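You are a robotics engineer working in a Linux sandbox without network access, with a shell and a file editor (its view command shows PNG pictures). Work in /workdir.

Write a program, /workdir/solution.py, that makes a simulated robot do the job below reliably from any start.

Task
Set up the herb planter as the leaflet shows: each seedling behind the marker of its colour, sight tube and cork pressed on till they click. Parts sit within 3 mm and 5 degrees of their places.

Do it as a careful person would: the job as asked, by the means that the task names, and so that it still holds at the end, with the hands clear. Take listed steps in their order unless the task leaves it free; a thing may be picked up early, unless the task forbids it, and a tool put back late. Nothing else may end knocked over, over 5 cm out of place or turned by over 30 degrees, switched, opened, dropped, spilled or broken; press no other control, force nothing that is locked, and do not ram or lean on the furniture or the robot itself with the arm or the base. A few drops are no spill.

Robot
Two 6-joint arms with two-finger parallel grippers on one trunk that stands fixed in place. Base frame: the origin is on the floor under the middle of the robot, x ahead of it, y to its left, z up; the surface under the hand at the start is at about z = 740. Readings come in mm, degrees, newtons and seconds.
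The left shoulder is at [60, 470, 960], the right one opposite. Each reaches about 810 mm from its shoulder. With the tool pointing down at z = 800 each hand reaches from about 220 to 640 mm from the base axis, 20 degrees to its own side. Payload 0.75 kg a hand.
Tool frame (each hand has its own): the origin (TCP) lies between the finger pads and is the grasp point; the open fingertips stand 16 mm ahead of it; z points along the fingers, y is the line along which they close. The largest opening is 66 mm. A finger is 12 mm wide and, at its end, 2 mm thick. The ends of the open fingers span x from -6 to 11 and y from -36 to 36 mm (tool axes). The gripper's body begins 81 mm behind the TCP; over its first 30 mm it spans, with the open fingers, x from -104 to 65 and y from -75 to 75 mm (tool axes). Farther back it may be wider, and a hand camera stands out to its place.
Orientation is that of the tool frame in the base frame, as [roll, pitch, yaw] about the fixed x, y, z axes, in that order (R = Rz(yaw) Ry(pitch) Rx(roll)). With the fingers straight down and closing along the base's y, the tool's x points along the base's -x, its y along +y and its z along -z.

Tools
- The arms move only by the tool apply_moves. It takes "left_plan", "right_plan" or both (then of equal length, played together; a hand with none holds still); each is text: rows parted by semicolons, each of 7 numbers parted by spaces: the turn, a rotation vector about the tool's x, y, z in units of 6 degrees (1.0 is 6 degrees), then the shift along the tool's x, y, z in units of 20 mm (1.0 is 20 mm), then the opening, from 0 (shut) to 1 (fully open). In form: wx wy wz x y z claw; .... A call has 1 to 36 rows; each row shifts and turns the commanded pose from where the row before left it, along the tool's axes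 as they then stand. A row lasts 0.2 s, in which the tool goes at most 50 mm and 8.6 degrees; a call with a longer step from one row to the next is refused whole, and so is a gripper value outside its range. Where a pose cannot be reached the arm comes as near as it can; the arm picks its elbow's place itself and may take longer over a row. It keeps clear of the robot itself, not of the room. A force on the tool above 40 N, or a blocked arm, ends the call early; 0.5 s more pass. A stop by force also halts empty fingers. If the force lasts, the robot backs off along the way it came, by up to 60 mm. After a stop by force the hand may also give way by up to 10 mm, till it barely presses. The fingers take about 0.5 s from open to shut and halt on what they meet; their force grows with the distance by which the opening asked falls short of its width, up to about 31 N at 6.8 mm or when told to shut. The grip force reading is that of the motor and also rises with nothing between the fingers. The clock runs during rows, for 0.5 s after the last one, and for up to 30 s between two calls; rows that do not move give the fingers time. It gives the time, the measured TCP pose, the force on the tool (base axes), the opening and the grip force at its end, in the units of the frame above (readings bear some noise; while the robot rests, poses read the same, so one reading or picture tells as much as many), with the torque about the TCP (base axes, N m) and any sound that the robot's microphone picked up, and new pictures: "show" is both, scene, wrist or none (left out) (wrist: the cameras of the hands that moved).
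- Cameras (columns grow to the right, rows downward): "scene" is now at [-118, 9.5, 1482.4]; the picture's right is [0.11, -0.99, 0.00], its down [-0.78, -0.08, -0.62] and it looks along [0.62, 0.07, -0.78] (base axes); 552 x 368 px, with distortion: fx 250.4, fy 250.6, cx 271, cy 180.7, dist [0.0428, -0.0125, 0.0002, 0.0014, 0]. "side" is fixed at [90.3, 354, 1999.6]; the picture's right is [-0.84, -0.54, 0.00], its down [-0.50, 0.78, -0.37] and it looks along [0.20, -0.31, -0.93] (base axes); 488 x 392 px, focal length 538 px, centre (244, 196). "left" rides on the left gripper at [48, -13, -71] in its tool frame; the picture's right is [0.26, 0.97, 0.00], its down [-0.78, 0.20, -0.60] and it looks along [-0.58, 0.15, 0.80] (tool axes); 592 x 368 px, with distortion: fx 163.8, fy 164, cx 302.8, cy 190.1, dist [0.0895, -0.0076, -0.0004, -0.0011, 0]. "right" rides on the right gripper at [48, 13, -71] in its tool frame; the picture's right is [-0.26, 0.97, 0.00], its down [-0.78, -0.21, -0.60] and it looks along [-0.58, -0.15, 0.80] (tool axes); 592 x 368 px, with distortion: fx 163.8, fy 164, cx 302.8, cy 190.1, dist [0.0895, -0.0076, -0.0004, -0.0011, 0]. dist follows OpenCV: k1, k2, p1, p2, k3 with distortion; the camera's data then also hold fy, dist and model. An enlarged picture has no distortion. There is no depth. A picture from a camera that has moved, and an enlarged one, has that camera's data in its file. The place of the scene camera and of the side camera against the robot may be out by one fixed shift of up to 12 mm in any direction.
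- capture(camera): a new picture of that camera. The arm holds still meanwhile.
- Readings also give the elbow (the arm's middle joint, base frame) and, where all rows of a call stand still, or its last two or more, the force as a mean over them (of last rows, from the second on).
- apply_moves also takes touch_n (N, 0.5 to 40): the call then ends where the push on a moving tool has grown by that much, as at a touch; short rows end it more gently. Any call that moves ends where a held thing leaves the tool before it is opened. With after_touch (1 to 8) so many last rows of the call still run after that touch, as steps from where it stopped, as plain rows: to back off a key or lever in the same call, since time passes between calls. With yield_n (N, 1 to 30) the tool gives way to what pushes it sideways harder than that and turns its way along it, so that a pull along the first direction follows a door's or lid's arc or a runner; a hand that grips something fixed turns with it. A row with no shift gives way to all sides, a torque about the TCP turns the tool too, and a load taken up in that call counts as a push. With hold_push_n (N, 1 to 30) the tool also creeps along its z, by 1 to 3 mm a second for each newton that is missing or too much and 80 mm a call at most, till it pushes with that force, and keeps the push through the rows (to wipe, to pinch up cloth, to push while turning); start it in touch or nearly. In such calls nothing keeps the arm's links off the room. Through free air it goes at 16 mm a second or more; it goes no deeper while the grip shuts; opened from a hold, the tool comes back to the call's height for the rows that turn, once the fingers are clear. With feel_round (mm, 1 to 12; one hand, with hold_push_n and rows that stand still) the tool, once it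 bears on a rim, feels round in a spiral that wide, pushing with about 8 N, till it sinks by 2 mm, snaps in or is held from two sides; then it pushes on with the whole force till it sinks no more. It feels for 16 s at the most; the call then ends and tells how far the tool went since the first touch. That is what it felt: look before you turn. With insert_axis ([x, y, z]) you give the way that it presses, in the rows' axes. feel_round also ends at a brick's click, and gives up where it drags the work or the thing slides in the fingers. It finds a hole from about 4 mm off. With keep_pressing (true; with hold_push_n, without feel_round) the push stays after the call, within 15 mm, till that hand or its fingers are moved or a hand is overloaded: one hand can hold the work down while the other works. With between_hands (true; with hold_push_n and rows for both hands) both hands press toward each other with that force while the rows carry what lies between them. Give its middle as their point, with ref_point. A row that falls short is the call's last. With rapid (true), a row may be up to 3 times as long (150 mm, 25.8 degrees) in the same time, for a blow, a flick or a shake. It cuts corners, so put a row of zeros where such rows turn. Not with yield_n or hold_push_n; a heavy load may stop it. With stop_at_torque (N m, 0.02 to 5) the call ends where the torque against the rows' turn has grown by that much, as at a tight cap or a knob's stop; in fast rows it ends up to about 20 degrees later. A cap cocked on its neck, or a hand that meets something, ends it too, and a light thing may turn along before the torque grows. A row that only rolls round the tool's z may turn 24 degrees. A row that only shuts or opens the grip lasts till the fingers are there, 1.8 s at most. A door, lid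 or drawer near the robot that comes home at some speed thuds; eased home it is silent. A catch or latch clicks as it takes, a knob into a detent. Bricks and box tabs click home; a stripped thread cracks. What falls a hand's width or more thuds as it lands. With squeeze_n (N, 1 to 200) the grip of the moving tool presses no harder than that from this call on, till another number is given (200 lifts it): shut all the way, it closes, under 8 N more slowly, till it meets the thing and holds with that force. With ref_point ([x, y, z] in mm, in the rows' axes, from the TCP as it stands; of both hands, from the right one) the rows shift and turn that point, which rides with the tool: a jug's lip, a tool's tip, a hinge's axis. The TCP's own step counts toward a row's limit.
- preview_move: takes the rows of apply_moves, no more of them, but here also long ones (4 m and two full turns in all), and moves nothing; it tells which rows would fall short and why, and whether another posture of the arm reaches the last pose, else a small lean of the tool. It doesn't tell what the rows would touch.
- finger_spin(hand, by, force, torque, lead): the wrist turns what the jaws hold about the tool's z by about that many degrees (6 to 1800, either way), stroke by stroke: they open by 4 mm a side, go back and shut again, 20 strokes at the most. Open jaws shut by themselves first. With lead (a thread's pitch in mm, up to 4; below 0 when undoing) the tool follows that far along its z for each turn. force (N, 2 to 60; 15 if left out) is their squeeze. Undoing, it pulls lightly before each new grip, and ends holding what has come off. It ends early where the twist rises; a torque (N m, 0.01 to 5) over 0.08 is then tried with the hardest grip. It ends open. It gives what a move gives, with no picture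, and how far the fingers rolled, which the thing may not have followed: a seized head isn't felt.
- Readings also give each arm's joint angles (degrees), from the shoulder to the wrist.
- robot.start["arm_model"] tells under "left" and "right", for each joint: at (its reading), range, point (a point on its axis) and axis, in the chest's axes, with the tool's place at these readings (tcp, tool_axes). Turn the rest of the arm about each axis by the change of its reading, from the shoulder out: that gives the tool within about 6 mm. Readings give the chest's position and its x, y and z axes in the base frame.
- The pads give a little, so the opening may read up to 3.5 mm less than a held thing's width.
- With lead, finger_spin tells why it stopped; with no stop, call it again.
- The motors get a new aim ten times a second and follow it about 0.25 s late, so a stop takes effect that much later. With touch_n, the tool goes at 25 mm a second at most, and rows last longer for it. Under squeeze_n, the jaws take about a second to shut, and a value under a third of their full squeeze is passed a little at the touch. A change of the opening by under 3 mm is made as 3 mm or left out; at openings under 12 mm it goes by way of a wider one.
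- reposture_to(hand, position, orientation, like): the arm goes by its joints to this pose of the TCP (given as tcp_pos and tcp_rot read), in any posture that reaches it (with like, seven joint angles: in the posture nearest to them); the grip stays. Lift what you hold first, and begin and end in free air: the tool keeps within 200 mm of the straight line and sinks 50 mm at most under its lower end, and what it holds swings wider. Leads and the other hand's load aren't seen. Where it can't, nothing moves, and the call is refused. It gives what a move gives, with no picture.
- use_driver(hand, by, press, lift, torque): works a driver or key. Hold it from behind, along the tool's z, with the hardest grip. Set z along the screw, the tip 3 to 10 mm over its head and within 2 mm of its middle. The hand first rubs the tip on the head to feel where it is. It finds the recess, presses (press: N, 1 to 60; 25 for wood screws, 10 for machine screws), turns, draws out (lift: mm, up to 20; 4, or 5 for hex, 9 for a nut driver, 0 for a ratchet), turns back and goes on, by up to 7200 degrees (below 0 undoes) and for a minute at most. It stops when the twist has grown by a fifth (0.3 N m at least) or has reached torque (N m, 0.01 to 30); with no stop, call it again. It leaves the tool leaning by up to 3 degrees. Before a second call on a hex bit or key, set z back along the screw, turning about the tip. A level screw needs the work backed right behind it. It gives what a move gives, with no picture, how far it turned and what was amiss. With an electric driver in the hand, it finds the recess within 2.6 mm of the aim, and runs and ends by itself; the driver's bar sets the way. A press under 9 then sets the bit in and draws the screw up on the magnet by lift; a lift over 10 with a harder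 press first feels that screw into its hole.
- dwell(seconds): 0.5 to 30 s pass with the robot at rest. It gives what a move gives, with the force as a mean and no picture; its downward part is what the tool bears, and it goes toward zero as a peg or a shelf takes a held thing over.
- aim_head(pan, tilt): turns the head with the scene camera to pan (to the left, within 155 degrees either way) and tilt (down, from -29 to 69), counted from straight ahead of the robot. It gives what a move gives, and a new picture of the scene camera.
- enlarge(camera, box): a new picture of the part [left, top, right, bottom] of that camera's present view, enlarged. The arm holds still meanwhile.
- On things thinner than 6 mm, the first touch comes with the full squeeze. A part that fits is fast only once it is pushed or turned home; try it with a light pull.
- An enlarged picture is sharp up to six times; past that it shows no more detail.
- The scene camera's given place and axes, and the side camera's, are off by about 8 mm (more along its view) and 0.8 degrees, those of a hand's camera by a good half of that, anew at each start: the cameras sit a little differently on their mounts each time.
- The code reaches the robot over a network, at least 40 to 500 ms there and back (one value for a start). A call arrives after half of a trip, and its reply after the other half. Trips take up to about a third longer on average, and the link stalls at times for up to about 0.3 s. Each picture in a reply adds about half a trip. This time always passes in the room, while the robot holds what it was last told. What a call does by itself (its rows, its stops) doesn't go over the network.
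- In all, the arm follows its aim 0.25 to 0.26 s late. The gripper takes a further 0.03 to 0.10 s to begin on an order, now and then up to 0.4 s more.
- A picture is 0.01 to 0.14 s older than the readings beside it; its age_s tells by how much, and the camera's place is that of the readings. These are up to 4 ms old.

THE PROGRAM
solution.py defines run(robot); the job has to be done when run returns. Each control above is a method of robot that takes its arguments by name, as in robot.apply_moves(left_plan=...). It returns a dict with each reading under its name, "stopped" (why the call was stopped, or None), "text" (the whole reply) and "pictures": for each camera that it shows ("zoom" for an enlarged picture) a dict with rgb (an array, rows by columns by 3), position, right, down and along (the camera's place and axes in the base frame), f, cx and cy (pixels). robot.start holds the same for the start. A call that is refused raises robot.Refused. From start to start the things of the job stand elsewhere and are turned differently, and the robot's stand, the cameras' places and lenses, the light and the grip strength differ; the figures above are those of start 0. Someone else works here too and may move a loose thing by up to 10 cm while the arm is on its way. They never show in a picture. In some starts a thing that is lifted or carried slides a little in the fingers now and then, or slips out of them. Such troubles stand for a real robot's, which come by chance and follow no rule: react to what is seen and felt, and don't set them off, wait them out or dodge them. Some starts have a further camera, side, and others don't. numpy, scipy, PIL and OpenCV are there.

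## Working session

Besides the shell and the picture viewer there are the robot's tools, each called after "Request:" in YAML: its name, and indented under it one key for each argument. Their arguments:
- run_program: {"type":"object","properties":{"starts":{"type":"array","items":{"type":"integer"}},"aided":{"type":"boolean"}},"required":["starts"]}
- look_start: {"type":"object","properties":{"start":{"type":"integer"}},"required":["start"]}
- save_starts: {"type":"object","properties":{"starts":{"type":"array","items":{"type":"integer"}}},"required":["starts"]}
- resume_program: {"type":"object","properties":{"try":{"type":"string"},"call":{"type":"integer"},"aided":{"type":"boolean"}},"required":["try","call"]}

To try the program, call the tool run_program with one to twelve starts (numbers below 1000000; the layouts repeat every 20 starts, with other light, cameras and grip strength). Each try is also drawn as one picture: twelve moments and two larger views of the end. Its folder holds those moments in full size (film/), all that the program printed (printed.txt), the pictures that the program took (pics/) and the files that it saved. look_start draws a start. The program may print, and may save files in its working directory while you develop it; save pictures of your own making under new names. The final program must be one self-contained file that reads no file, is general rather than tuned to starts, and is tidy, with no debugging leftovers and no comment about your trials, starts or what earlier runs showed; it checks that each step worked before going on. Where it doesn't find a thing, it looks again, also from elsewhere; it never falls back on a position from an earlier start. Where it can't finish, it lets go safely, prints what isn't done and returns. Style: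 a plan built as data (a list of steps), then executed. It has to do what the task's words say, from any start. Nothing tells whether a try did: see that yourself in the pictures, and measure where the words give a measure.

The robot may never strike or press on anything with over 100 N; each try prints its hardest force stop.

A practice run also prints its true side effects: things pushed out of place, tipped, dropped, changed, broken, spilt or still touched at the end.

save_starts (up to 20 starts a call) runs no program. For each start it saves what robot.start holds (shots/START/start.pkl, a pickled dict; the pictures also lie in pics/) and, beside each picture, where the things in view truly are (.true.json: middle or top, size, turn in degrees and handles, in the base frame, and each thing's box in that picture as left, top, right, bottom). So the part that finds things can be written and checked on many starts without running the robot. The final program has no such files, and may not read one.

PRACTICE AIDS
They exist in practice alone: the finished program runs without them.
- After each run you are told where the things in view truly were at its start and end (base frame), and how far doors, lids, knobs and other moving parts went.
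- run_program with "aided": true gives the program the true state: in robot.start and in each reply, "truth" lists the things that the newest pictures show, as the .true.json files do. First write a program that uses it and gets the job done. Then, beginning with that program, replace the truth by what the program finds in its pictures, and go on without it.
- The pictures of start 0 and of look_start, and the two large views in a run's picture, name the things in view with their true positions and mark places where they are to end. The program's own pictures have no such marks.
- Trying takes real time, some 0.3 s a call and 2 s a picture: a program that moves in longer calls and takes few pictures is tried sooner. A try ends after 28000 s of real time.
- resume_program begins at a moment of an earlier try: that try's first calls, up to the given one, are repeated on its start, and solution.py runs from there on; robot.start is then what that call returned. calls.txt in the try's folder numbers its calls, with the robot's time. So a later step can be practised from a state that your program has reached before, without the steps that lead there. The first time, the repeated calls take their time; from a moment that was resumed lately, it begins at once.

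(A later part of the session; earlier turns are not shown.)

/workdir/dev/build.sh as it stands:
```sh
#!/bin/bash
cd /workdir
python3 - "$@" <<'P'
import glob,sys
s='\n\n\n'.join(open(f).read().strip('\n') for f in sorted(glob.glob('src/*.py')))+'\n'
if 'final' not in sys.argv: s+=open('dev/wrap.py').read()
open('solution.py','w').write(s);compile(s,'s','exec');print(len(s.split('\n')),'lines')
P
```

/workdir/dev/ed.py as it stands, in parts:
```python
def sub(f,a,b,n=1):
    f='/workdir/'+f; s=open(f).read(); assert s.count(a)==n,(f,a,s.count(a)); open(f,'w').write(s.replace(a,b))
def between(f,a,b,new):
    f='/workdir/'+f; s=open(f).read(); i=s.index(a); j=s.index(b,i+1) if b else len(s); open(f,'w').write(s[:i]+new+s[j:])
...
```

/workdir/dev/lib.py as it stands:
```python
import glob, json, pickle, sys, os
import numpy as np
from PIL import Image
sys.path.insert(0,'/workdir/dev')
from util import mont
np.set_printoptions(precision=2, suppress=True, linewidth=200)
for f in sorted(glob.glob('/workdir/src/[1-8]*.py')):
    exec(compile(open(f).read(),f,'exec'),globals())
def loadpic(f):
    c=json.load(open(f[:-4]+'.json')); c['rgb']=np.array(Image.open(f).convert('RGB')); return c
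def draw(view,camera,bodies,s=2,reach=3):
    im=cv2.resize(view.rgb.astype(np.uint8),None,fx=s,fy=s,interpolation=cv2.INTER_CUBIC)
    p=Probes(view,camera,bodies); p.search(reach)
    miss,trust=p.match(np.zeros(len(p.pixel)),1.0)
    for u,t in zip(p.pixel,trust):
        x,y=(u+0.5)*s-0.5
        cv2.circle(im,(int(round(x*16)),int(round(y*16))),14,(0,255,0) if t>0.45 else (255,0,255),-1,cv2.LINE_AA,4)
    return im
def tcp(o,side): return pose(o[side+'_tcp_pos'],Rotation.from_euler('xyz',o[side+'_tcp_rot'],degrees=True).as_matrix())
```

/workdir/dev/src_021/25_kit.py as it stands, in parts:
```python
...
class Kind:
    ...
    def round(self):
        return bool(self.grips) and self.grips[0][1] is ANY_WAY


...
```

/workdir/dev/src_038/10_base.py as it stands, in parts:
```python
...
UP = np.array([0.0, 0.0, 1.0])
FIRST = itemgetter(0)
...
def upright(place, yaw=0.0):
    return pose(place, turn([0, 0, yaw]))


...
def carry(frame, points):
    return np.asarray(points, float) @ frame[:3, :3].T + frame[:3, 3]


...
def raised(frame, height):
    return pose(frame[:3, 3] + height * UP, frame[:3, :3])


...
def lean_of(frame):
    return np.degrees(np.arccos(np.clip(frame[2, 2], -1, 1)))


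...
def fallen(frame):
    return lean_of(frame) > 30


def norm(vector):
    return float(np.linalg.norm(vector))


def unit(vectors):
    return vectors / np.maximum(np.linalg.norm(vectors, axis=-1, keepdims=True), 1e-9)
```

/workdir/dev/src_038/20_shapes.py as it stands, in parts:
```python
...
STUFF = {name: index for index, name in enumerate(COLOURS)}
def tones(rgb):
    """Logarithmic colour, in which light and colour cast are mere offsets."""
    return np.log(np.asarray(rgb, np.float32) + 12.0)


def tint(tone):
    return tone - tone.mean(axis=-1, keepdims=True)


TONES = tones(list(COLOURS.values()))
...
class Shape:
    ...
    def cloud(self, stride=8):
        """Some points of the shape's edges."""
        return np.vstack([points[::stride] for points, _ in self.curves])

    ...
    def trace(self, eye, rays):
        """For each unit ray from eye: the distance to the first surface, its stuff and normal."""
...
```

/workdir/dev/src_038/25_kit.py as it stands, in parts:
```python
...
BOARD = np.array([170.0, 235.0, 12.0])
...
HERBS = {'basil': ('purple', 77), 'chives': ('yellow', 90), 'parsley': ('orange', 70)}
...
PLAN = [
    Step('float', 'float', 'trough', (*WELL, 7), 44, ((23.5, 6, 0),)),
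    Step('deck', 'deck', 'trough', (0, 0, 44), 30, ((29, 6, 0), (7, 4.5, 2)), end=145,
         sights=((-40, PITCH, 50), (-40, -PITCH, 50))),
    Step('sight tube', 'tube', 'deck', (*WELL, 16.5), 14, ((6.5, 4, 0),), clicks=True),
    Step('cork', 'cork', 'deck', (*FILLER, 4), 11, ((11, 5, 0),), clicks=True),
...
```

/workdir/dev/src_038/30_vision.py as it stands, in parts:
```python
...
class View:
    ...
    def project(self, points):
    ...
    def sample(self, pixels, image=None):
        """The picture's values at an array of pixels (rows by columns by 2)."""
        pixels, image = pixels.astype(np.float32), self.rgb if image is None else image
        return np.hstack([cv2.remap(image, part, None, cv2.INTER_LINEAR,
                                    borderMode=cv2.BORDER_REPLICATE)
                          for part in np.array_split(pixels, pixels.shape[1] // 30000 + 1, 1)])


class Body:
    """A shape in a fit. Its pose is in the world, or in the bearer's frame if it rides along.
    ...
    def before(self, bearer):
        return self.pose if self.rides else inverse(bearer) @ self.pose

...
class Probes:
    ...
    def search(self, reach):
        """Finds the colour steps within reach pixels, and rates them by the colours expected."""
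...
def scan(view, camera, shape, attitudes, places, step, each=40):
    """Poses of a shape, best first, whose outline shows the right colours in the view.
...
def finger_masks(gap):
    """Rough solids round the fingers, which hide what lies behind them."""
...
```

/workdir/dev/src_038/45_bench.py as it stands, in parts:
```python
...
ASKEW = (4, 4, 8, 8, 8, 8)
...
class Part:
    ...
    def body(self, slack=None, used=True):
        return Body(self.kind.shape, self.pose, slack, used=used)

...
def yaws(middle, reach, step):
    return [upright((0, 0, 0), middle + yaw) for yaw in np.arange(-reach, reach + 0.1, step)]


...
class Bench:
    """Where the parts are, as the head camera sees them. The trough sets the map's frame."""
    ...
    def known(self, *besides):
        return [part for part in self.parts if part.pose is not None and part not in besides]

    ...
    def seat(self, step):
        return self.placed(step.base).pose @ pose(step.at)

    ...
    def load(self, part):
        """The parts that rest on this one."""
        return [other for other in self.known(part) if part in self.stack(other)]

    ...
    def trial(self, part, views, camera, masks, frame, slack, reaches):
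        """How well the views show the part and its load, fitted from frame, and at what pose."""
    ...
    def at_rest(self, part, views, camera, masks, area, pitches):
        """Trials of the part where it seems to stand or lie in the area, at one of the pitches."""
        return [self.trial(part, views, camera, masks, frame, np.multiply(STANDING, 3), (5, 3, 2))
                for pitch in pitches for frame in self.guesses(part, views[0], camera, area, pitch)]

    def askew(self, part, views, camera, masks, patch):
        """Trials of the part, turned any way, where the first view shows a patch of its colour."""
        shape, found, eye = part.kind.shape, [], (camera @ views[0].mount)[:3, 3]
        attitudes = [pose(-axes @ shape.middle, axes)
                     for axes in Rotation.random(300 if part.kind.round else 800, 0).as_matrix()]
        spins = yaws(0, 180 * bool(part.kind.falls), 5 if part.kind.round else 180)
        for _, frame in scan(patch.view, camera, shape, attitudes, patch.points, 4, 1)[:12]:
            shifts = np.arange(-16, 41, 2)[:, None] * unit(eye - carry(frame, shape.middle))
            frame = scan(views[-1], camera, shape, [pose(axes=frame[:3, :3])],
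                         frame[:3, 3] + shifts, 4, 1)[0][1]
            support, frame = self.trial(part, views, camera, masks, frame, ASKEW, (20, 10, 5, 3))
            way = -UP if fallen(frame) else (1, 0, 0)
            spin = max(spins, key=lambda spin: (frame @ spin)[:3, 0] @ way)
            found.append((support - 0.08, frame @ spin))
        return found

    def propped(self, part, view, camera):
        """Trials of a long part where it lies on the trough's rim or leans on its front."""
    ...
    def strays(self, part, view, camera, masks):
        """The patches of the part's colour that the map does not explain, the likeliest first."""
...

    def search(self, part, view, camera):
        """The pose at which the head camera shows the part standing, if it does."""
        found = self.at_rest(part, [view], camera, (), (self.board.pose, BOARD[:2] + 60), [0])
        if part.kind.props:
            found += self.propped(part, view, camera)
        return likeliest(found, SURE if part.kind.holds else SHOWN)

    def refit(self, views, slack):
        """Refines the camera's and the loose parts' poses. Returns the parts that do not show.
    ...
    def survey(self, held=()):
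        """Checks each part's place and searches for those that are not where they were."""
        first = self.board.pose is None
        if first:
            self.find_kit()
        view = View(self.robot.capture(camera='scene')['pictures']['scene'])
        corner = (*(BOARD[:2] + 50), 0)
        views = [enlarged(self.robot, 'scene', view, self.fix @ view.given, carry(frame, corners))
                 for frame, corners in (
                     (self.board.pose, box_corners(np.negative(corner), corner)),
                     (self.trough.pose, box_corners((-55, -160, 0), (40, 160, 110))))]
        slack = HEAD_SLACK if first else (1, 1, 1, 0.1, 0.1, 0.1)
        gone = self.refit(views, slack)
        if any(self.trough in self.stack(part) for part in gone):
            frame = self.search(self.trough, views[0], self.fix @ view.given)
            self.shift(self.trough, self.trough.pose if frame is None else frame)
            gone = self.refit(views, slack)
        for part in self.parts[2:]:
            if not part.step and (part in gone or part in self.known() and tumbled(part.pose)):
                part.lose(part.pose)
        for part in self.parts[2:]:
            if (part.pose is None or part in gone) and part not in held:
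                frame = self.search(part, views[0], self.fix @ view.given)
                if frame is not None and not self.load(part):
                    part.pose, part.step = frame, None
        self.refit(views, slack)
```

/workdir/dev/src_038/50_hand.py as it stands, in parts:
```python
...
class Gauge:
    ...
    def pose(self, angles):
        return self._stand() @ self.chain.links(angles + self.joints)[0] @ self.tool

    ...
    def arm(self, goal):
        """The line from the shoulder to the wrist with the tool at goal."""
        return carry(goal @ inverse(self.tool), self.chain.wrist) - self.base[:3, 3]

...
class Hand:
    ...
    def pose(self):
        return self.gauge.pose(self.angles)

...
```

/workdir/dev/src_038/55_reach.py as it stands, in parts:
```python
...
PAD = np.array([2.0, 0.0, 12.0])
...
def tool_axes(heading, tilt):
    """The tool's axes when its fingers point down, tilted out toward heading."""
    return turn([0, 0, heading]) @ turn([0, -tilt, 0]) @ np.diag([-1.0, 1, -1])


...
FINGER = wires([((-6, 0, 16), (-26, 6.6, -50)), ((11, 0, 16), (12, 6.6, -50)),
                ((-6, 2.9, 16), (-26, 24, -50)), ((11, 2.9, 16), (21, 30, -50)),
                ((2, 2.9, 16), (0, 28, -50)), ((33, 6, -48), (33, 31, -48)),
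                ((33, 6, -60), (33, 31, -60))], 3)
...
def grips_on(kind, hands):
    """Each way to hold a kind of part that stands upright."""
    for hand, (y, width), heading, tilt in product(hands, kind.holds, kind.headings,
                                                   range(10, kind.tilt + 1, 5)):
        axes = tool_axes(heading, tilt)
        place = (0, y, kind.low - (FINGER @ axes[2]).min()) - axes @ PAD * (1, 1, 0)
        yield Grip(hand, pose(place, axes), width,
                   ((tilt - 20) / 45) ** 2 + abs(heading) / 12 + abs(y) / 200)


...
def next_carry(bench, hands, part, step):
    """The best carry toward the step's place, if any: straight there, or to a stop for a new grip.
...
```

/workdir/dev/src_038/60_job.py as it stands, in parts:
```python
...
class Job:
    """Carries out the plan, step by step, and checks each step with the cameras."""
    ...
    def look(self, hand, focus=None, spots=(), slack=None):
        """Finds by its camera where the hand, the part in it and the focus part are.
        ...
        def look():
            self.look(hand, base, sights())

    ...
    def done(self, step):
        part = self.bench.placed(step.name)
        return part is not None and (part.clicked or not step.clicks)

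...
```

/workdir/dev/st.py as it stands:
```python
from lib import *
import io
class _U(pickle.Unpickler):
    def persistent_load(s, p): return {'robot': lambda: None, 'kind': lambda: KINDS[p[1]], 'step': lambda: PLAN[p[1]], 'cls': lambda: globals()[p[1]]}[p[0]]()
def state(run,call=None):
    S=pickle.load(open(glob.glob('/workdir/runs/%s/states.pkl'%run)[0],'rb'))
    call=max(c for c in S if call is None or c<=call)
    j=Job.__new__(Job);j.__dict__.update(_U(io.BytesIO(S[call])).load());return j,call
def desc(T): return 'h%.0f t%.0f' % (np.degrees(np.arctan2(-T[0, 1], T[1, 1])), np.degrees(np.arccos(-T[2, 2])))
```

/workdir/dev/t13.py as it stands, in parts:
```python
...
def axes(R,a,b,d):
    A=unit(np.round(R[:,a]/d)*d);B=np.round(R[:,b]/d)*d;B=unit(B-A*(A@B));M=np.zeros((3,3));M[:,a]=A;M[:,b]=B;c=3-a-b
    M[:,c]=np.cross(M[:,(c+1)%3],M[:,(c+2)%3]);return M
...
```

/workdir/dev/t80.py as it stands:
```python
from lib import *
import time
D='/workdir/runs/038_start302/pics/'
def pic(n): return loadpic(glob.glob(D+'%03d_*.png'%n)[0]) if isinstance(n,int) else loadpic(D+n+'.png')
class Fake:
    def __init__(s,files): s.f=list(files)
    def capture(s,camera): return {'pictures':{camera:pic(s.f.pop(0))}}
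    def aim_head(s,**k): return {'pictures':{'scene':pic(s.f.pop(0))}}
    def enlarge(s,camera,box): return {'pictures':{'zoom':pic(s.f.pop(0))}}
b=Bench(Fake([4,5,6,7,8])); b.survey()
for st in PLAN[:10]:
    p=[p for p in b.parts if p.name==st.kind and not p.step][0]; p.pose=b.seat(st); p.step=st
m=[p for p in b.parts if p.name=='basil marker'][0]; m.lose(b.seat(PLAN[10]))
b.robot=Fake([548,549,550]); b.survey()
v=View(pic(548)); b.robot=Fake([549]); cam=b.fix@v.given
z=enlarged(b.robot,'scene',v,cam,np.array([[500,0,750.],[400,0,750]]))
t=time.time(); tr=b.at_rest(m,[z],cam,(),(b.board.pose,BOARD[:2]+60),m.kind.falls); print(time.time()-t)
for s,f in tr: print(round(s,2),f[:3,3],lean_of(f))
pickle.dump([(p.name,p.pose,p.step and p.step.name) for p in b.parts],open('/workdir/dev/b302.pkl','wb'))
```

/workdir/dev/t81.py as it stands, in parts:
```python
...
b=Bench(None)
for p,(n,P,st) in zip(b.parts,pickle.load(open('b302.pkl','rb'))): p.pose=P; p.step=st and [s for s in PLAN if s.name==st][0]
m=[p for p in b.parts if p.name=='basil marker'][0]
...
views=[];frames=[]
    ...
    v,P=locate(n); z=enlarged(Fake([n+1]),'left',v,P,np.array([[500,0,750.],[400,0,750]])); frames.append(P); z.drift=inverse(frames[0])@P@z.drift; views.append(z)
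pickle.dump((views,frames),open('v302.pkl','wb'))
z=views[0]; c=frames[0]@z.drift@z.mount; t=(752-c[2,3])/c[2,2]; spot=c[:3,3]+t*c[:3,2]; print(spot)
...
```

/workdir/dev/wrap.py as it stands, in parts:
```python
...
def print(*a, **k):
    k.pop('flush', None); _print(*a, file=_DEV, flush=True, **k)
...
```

```bash
cd /workdir/dev && cat ed.py && python3 - <<'P'
from ed import *
sub(B,'''    def askew(self, part, views, camera, masks, patch):''','''    def exposure(self, part, frame, eye):
        """The share of the part, at frame, that no other part hides from the eye."""
        rays = carry(frame, part.kind.shape.cloud()) - eye
        others = [other.body() for other in self.known(part)]
        depth = trace(others, np.eye(4), eye, unit(rays), 'table')[0]
        return np.mean(depth > np.linalg.norm(rays, axis=1) - 1)

    def askew(self, part, views, camera, masks, patch):''')
sub(B,'''            found.append((support - 0.08, frame @ spin))
''','''            found.append((min(support - 0.08, 1.5 * self.exposure(part, frame, eye)), frame @ spin))
''')
sub(B,'''    def search(self, part, view, camera):
        """The pose at which the head camera shows the part standing, if it does."""
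        found = self.at_rest(part, [view], camera, (), (self.board.pose, BOARD[:2] + 60), [0])
''','''    def search(self, part, view, camera, pitches=(0,)):
        """The pose at which the head camera shows the part at one of the pitches, if it does."""
        found = self.at_rest(part, [view], camera, (), (self.board.pose, BOARD[:2] + 60), pitches)
''')
sub(B,'''                    part.pose, part.step = frame, None
        self.refit(views, slack)''','''                    part.pose, part.step = frame, None
                elif part.pose is None and part.kind.falls:
                    frame = self.search(part, views[0], self.fix @ view.given, part.kind.falls)
                    part.last = part.last if frame is None else frame
        self.refit(views, slack)''')
sub(B,'''        """Checks each part's place and searches for those that are not where they were."""''','''        """Checks each part's place and searches for those that are not where they were.

        Where a part seems to have fallen over, that place is noted for a closer look.
        """''')
sub(R,'''    """Each way to hold a kind of part that stands upright."""''','''    """Each way to hold a kind of part that stands upright. Fingers set awry reach in farther."""''')
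sub(R,'''        axes = tool_axes(heading, tilt)
        place = (0, y, kind.low - (FINGER @ axes[2]).min()) - axes @ PAD * (1, 1, 0)
''','''        axes, farther = tool_axes(heading, tilt), abs(np.radians(heading)) * width / 2
        place = (farther, y, kind.low - (FINGER @ axes[2]).min()) - axes @ PAD * (1, 1, 0)
''')
P
cat > t83.py <<'P'
from st import *
from st import _U
new=grips_on
def old(kind,hands):
    for g,(hand,(y,w),h,t) in zip(new(kind,hands),product(hands,kind.holds,kind.headings,range(10,kind.tilt+1,5))):
        g.tool[0,3]-=abs(np.radians(h))*w/2; yield g
for run in sys.argv[1:]:
    S=pickle.load(open('/workdir/runs/%s/states.pkl'%run,'rb'))
    for c in sorted(S):
        j=Job.__new__(Job);j.__dict__.update(_U(io.BytesIO(S[c])).load())
        todo=[s for s in PLAN if not j.done(s)]
        if not todo or 'marker' not in todo[0].name or any(h.part for h in j.hands): continue
        st=todo[0]; part=[p for p in j.bench.parts if p.name==st.kind][0]
        if part.pose is None: continue
        out=[]
        for f in (old,new):
            globals()['grips_on']=f; import lib; lib.grips_on=f
            r=next_carry(j.bench,j.hands,part,st)
            out.append(r and '%s %s -> %s %s L%.0f/%.0f'%(r[0].hand.side,desc(part.pose@r[0].tool),r[2].name,np.round(r[2].at[:2]),norm(r[0].hand.gauge.arm(raised(part.pose@r[0].tool,28))),norm(r[0].hand.gauge.arm(raised(j.bench.seat(r[2])@r[0].tool,28)))))
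        print(run,c,st.name,out)
P
python3 t83.py 036_start246 036_start266 032_start186 036_start250 036_start270 036_start252 036_start259; python3 t81.py | tail -6
```

```text
def sub(f,a,b,n=1):
    f='/workdir/'+f; s=open(f).read(); assert s.count(a)==n,(f,a,s.count(a)); open(f,'w').write(s.replace(a,b))
def between(f,a,b,new):
    f='/workdir/'+f; s=open(f).read(); i=s.index(a); j=s.index(b,i+1) if b else len(s); open(f,'w').write(s[:i]+new+s[j:])
K,V,B,H,R,J,W='src/25_kit.py','src/30_vision.py','src/45_bench.py','src/50_hand.py','src/55_reach.py','src/60_job.py','dev/wrap.py'
S='src/20_shapes.py'
036_start246 502 basil marker ['right h-2 t35 -> stop [-45. -70.] L545/590', 'right h-2 t35 -> stop [-45. -70.] L545/590']
036_start246 543 basil marker ['left h-12 t45 -> basil marker [-45.  70.] L590/489', 'left h-7 t50 -> basil marker [-45.  70.] L590/486']
036_start246 590 chives marker ['right h15 t50 -> chives marker [-45.   0.] L380/587', 'right h15 t50 -> chives marker [-45.   0.] L383/589']
036_start246 631 chives marker ['left h-12 t45 -> chives marker [-45.   0.] L591/540', 'left h-7 t50 -> chives marker [-45.   0.] L591/539']
036_start246 672 parsley marker ['right h-1 t35 -> parsley marker [-45. -70.] L487/589', 'right h-1 t35 -> parsley marker [-45. -70.] L487/589']
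036_start266 504 basil marker ['right h-1 t35 -> stop [-45. -70.] L545/589', 'right h-1 t35 -> stop [-45. -70.] L545/589']
036_start266 553 basil marker ['left h-10 t45 -> basil marker [-45.  70.] L592/489', 'left h-10 t45 -> basil marker [-45.  70.] L594/492']
036_start266 594 chives marker ['right h15 t50 -> chives marker [-45.   0.] L382/588', 'right h15 t50 -> chives marker [-45.   0.] L385/591']
036_start266 656 parsley marker ['right h-1 t35 -> parsley marker [-45. -70.] L489/589', 'right h-1 t35 -> parsley marker [-45. -70.] L489/589']
032_start186 489 basil marker ['right h-1 t40 -> stop [-45. -70.] L533/580', 'right h-1 t40 -> stop [-45. -70.] L533/580']
032_start186 533 basil marker ['left h-12 t45 -> basil marker [-45.  70.] L588/489', 'left h-7 t50 -> basil marker [-45.  70.] L588/486']
032_start186 571 chives marker ['right h15 t50 -> chives marker [-45.   0.] L379/586', 'right h15 t50 -> chives marker [-45.   0.] L382/589']
032_start186 656 parsley marker ['right h-1 t35 -> parsley marker [-45. -70.] L488/590', 'right h-1 t35 -> parsley marker [-45. -70.] L488/590']
036_start250 477 basil marker ['right h-1 t30 -> stop [-45. -70.] L523/574', 'right h-1 t30 -> stop [-45. -70.] L523/574']
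036_start250 517 basil marker ['left h-6 t40 -> basil marker [-45.  70.] L582/473', 'left h-6 t40 -> basil marker [-45.  70.] L583/474']
036_start250 561 chives marker ['right h4 t45 -> chives marker [-45.   0.] L377/590', 'right h4 t45 -> chives marker [-45.   0.] L378/591']
036_start250 601 parsley marker ['right h-1 t25 -> parsley marker [-45. -70.] L480/581', 'right h-1 t25 -> parsley marker [-45. -70.] L480/581']
036_start270 440 basil marker ['right h-1 t30 -> stop [-45. -70.] L523/572', 'right h-1 t30 -> stop [-45. -70.] L523/572']
036_start270 487 basil marker ['left h-0 t40 -> basil marker [-45.  70.] L590/479', 'left h-0 t40 -> basil marker [-45.  70.] L590/479']
036_start270 524 chives marker ['right h4 t45 -> chives marker [-45.   0.] L380/591', 'right h4 t45 -> chives marker [-45.   0.] L381/592']
036_start270 588 parsley marker ['right h-0 t30 -> parsley marker [-45. -70.] L470/572', 'right h-0 t30 -> parsley marker [-45. -70.] L470/572']
036_start252 470 basil marker ['right h-1 t25 -> stop [-45. -70.] L526/575', 'right h-1 t25 -> stop [-45. -70.] L526/575']
036_start252 513 basil marker ['left h-5 t40 -> basil marker [-45.  70.] L584/475', 'left h-5 t40 -> basil marker [-45.  70.] L585/477']
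036_start252 550 chives marker ['right h-1 t50 -> chives marker [-45.   0.] L373/589', 'right h-1 t50 -> chives marker [-45.   0.] L373/589']
036_start252 595 parsley marker ['right h-1 t25 -> parsley marker [-45. -70.] L471/575', 'right h-1 t25 -> parsley marker [-45. -70.] L471/575']
036_start259 591 basil marker ['right h-2 t30 -> stop [-45.   0.] L491/586', 'right h-2 t30 -> stop [-45.   0.] L491/586']
036_start259 632 basil marker ['left h-1 t35 -> basil marker [-45.  70.] L585/529', 'left h-1 t35 -> basil marker [-45.  70.] L585/529']
036_start259 693 chives marker ['right h-1 t30 -> chives marker [-45.   0.] L380/587', 'right h-1 t30 -> chives marker [-45.   0.] L380/587']
036_start259 730 parsley marker ['right h-1 t15 -> parsley marker [-45. -70.] L480/570', 'right h-1 t15 -> parsley marker [-45. -70.] L480/570']
0.67 [514.72 142.13 748.23] 4.478697278747892
0.63 [502.34 142.35 749.7 ] 39.61759810608789
0.61 [525.27 141.73 742.36] 4.34099338025918
0.55 [530.09 146.74 809.75] 162.4564003977409
0.54 [561.01 144.29 784.27] 90.26691643266479
0.46 [505.69 141.9  748.43] 31.408399695166832
```

```bash
cd /workdir/dev && cat > t84.py <<'P'
from st import *
from st import _U
def seen_tint(view,camera,body,others):
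    colours=[c for c,_ in HERBS.values()]
    points=np.random.default_rng(0).uniform(body.shape.low,body.shape.high,(200,3))
    points,eye=carry(body.before(camera),points),view.mount[:3,3]
    depth,stuff,_=trace([body],camera,eye,unit(points-eye),'table')
    shown=np.isin(stuff,[STUFF[c] for c in colours])&(depth<trace(others,camera,eye,unit(points-eye),'table')[0])
    if not shown.any(): return np.zeros(3)
    return np.median(tint(tones(view.sample(view.project(points[None,shown]))))[0],axis=0)
def report(tag,b,part,views,cam,masks,s,P):
    eyes=[(cam@v.drift@v.mount)[:3,3] for v in views]
    t=seen_tint(views[0],cam,Body(part.kind.shape,P),[p.body() for p in b.known(part)]+masks)
    print(tag,part.name,'s %.2f'%s,'ex',np.array([b.exposure(part,P,e) for e in eyes]),'own %.2f grey %.2f'%(norm(t-tint(TONES[STUFF[part.kind.colour]])),norm(t-tint(TONES[STUFF['glass']]))),flush=True)
if sys.argv[1]=='0':
    b=Bench(None)
    for p,(n,P,st) in zip(b.parts,pickle.load(open('b302.pkl','rb'))): p.pose=P; p.step=st and [s for s in PLAN if s.name==st][0]
    m=[p for p in b.parts if p.name=='basil marker'][0]
    views,frames=pickle.load(open('v302.pkl','rb')); masks=[finger_masks(66)]
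    for s,P in sorted(b.askew(m,views,frames[0],masks,b.strays(m,views[0],frames[0],masks)[0]),key=FIRST)[::-1][:4]: report('FALSE',b,m,views,frames[0],masks,s,P)
for f in sorted(glob.glob('/workdir/runs/03[34]*/search.pkl'))[int(sys.argv[1])::2]:
    last=None
    for raw in pickle.load(open(f,'rb')):
        e=_U(io.BytesIO(raw)).load()
        if e.get('what')!='examine' or e['part'].name=='float' or 600<e['call']<710 and '214' in f: continue
        b,part,views,cam,masks,area=[e[k] for k in ('bench','part','view','camera','masks','area')]
        found=b.at_rest(part,views,cam,masks,area,(0,*part.kind.falls))
        for patch in b.strays(part,views[0],cam,masks)[:1]: found+=b.askew(part,views,cam,masks,patch)
        s,P=max(found,key=FIRST)
        if s>0.4: report(f[14:-11]+' %d'%e['call'],b,part,views,cam,masks,s,P)
P
sed -i 's/^from lib import \*/from lib import *\nimport __main__; __main__.View=View/' t84.py; export OMP_NUM_THREADS=1 OPENBLAS_NUM_THREADS=1; (timeout 560 python3 t84.py 0 > /tmp/a0.txt 2>&1 &); timeout 560 python3 t84.py 1 > /tmp/a1.txt 2>&1; while pgrep -f t84.py >/dev/null; do sleep 3; done; cat /tmp/a0.txt /tmp/a1.txt | cut -c1-140
```

```text
FALSE basil marker s 0.67 ex [0.56 0.22] own 0.65 grey 0.20
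FALSE basil marker s 0.63 ex [0.48 0.08] own 0.65 grey 0.20
FALSE basil marker s 0.61 ex [0.41 0.05] own 0.65 grey 0.20
FALSE basil marker s 0.55 ex [0.64 0.22] own 0.65 grey 0.20
033_start180 531 basil marker s 0.85 ex [0.28 0.3 ] own 0.18 grey 0.42
033_start180 590 chives marker s 0.93 ex [1. 1.] own 0.19 grey 1.41
033_start180 700 parsley marker s 0.94 ex [1. 1.] own 0.16 grey 1.33
034_start208 518 basil seedling s 0.88 ex [1. 1.] own 0.19 grey 0.41
034_start208 674 basil marker s 0.92 ex [0.88 0.97] own 0.17 grey 0.42
034_start208 708 basil marker s 0.96 ex [1. 1.] own 0.18 grey 0.42
034_start208 835 chives marker s 0.90 ex [1. 1.] own 0.06 grey 1.27
034_start208 866 chives marker s 0.90 ex [1.   0.98] own 0.12 grey 1.10
034_start208 903 chives marker s 0.88 ex [1. 1.] own 0.09 grey 1.13
034_start214 595 basil marker s 0.80 ex [1. 1.] own 0.16 grey 0.43
034_start214 787 parsley marker s 0.87 ex [1. 1.] own 0.22 grey 1.00
034_start214 822 parsley marker s 0.78 ex [1. 1.] own 0.28 grey 0.95
034_start214 856 parsley marker s 0.79 ex [1. 1.] own 0.28 grey 0.94
034_start214 891 parsley marker s 0.54 ex [1. 1.] own 0.27 grey 0.96
034_start214 951 parsley marker s 0.47 ex [1. 1.] own 0.56 grey 0.68
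034_start214 959 parsley marker s 0.42 ex [1. 1.] own 0.56 grey 0.68
034_start214 1025 parsley marker s 0.43 ex [1. 1.] own 0.56 grey 0.82
034_start214 1055 parsley marker s 0.64 ex [0.78 0.78] own 0.27 grey 0.96
034_start206 399 chives marker s 0.91 ex [0.94 0.81] own 0.02 grey 1.21
034_start210 621 basil marker s 0.78 ex [0.88 1.  ] own 0.22 grey 0.39
034_start210 655 basil marker s 0.46 ex [0.62 0.62] own 0.23 grey 0.36
034_start210 663 basil marker s 0.46 ex [0.5 0.5] own 0.23 grey 0.36
```

```bash
cd /workdir/dev && python3 - <<'P'
from ed import *
between(B,'    def exposure(','    def propped(','''    def exposure(self, part, frame, view, camera):
        """The share of the part, at frame, that no other part hides in the view."""
        eye = (camera @ view.drift @ view.mount)[:3, 3]
        rays = carry(frame, part.kind.shape.cloud()) - eye
        others = [other.body() for other in self.known(part)]
        depth = trace(others, np.eye(4), eye, unit(rays), 'table')[0]
        return np.mean(depth > np.linalg.norm(rays, axis=1) - 1)

    def askew(self, part, views, camera, masks, patch):
        """Trials of the part, turned any way, where the first view shows a patch of its colour."""
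        shape, found, eye = part.kind.shape, [], (camera @ views[0].mount)[:3, 3]
        attitudes = [pose(-axes @ shape.middle, axes)
                     for axes in Rotation.random(300 if part.kind.round else 800, 0).as_matrix()]
        spins = yaws(0, 180 * bool(part.kind.falls), 5 if part.kind.round else 180)
        for _, frame in scan(patch.view, camera, shape, attitudes, patch.points, 4, 1)[:12]:
            shifts = np.arange(-16, 41, 2)[:, None] * unit(eye - carry(frame, shape.middle))
            frame = scan(views[-1], camera, shape, [pose(axes=frame[:3, :3])],
                         frame[:3, 3] + shifts, 4, 1)[0][1]
            support, frame = self.trial(part, views, camera, masks, frame, ASKEW, (20, 10, 5, 3))
            way = -UP if fallen(frame) else (1, 0, 0)
            spin = max(spins, key=lambda spin: (frame @ spin)[:3, 0] @ way)
            if min(self.exposure(part, frame, view, camera) for view in views) > 1 / 3:
                found.append((support - 0.08, frame @ spin))
        return found

''')
P
python3 t81.py | tail -6; cat >> t80.py <<'P'
print('last',m.last[:3,3],lean_of(m.last))
P
python3 t80.py | tail -1; sed -n '/def survey/,$p' ../src/45_bench.py; sed -n 150,200p wrap.py; cat tr; cat fin.py
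```

```text
0.44 [662.3  209.92 740.  ] 0.0
0.42 [646.18 201.35 740.  ] 0.0
0.4 [481.07 145.18 789.97] 89.28741407626778
0.34 [644.49 206.48 742.  ] 90.00000028769686
0.34 [528.04 147.66 816.69] 141.19279773649095
0.31 [645.59 150.24 742.  ] 90.00000031696167
last [323.1   69.29 754.  ] 90.00000134489416
    def survey(self, held=()):
        """Checks each part's place and searches for those that are not where they were.

        Where a part seems to have fallen over, that place is noted for a closer look.
        """
        first = self.board.pose is None
        if first:
            self.find_kit()
        view = View(self.robot.capture(camera='scene')['pictures']['scene'])
        corner = (*(BOARD[:2] + 50), 0)
        views = [enlarged(self.robot, 'scene', view, self.fix @ view.given, carry(frame, corners))
                 for frame, corners in (
                     (self.board.pose, box_corners(np.negative(corner), corner)),
                     (self.trough.pose, box_corners((-55, -160, 0), (40, 160, 110))))]
        slack = HEAD_SLACK if first else (1, 1, 1, 0.1, 0.1, 0.1)
        gone = self.refit(views, slack)
        if any(self.trough in self.stack(part) for part in gone):
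            frame = self.search(self.trough, views[0], self.fix @ view.given)
            self.shift(self.trough, self.trough.pose if frame is None else frame)
            gone = self.refit(views, slack)
        for part in self.parts[2:]:
            if not part.step and (part in gone or part in self.known() and tumbled(part.pose)):
                part.lose(part.pose)
        for part in self.parts[2:]:
            if (part.pose is None or part in gone) and part not in held:
                frame = self.search(part, views[0], self.fix @ view.given)
                if frame is not None and not self.load(part):
                    part.pose, part.step = frame, None
                elif part.pose is None and part.kind.falls:
                    frame = self.search(part, views[0], self.fix @ view.given, part.kind.falls)
                    part.last = part.last if frame is None else frame
        self.refit(views, slack)
def _time_of(r, c): return [float(re.findall(r'[0-9.]+', l)[1]) for l in open('/workdir/runs/%s/calls.txt' % r) if l.split()[0] == str(c)][0]
def _ji(s, robot):
    LAST['robot'] = robot
    if OPT.get('resume'):
        r, c = min(OPT['resume'], key=lambda q: abs(_time_of(*q) - robot.start['t'])); CALLS[0] = c; print('resumed', r, c, OPT)
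        s.__dict__.update(_U(io.BytesIO(pickle.load(open('/workdir/runs/%s/states.pkl' % r, 'rb'))[c])).load())
    else: _jinit(s, robot)
Job.__init__ = _ji
def _succ(action, *args):
    try: action(*args)
    except Exception as e:
        print('Trouble:', e) if isinstance(e, (Trouble, LAST['robot'].Refused)) else print('CRASH', traceback.format_exc())
        return False
    return True
Job.succeeds = staticmethod(_succ)
_run = run
def run(robot):
    t = time.time()
    if OPT.get('steps'):
        _co = Job.carry_out
        Job.carry_out = lambda s, step: _co(s, step) if PLAN.index(step) in OPT['steps'] else True
    if OPT.get('drops'):
        rng = DROP['rng'] = np.random.default_rng(int(abs(robot.start['left_tcp_pos'][0] * robot.start['right_tcp_pos'][1]) * 10) + OPT.get('seed', 0))
        pool = OPT.get('pool') or range(len(PLAN)); chosen = set(rng.choice(pool, OPT['drops'], replace=False)); _co2, gone = Job.carry_out, set()
        def _co3(s, step):
            n = PLAN.index(step)
            if n in gone or s.bench.board.pose is not None and not any(p.name == step.kind and (not p.step or p.step is step) for p in s.bench.parts) or s.bench.board.pose is not None and not s.bench.placed(step.base): return True
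            DROP['now'] = n in chosen; chosen.discard(n)
            if not _co2(s, step):
                say('STEP FAILED', step.name); gone.add(n); s.succeeds(s.put_back); s.bench.parts = [p for p in s.bench.parts if p.pose is not None and (lean_of(p.pose) < 2 or p.name != step.kind)]; s.succeeds(s.recover)
            return True
        Job.carry_out = _co3
    try: _run(Spy(robot))
    except Exception: print(traceback.format_exc())
    for q in TRUTH.get('now') or (): print(q['name'], q['centre'], q['yaw'], q['tilt'], q['foot_top_z'])
    pickle.dump(LOG, open('log.pkl', 'wb')); pickle.dump(JOINT, open('joint.pkl', 'wb'))
    say('END real %.0fs cpu %.0fs' % (time.time() - t, time.process_time()))
#!/bin/bash
# troubles of runs
for d in /workdir/runs/$1; do echo "== $(basename $d)"; grep -v "^#[0-9]* \+\(fit\|off\|line_up\|sink\|push\|shut\|FETCH\|PUT\|PRESS\|calib\)" $d/dev.txt | grep -v "\] -\?[0-9.]* [0-9]* \[\|heard: snap" | sed -E 's/ +/ /g' | cut -c1-${W:-170} | awk '{k=$0; sub(/#[0-9]+/,"",k); if (c[k]++<1) print}' | head -${N:-14}; done
import glob,sys,re,ast,numpy as np
for d in sorted(sum((glob.glob('/workdir/runs/'+a) for a in sys.argv[1:]),[])):
    T=[]
    for l in open(d+'/dev.txt').read().split('\n')[-30:]:
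        m=re.match(r'([a-z ]+) (\[.*?\]) (\S+) (\S+) (\[.*\])',l)
        if m: T.append((m[1],np.array(ast.literal_eval(m[2])),float(m[3]),float(m[4])))
    dk=[t for t in T if 'deck' in t[0]]
    if not dk: continue
    dk=dk[-1]; out=''
    for n,c,y,t in T:
        r=c-dk[1]
        if 'marker' in n: out+=' | %s %+.0f %+.0f y%+.0f t%.0f'%(n[:2],r[0]+44.5,(r[1]+35)%70-35,(y-dk[2]+90)%180-90,t)
        if 'seedling' in n: out+=' | S %+.0f %+.0f t%.0f'%(r[0],(r[1]+35)%70-35,t)
    print(d[-12:],out)
```

```bash
cd /workdir && cat dev/opt.json && dev/build.sh && awk 'length>100' src/*.py | wc -l
```

```text
{}
2405 lines
0
```

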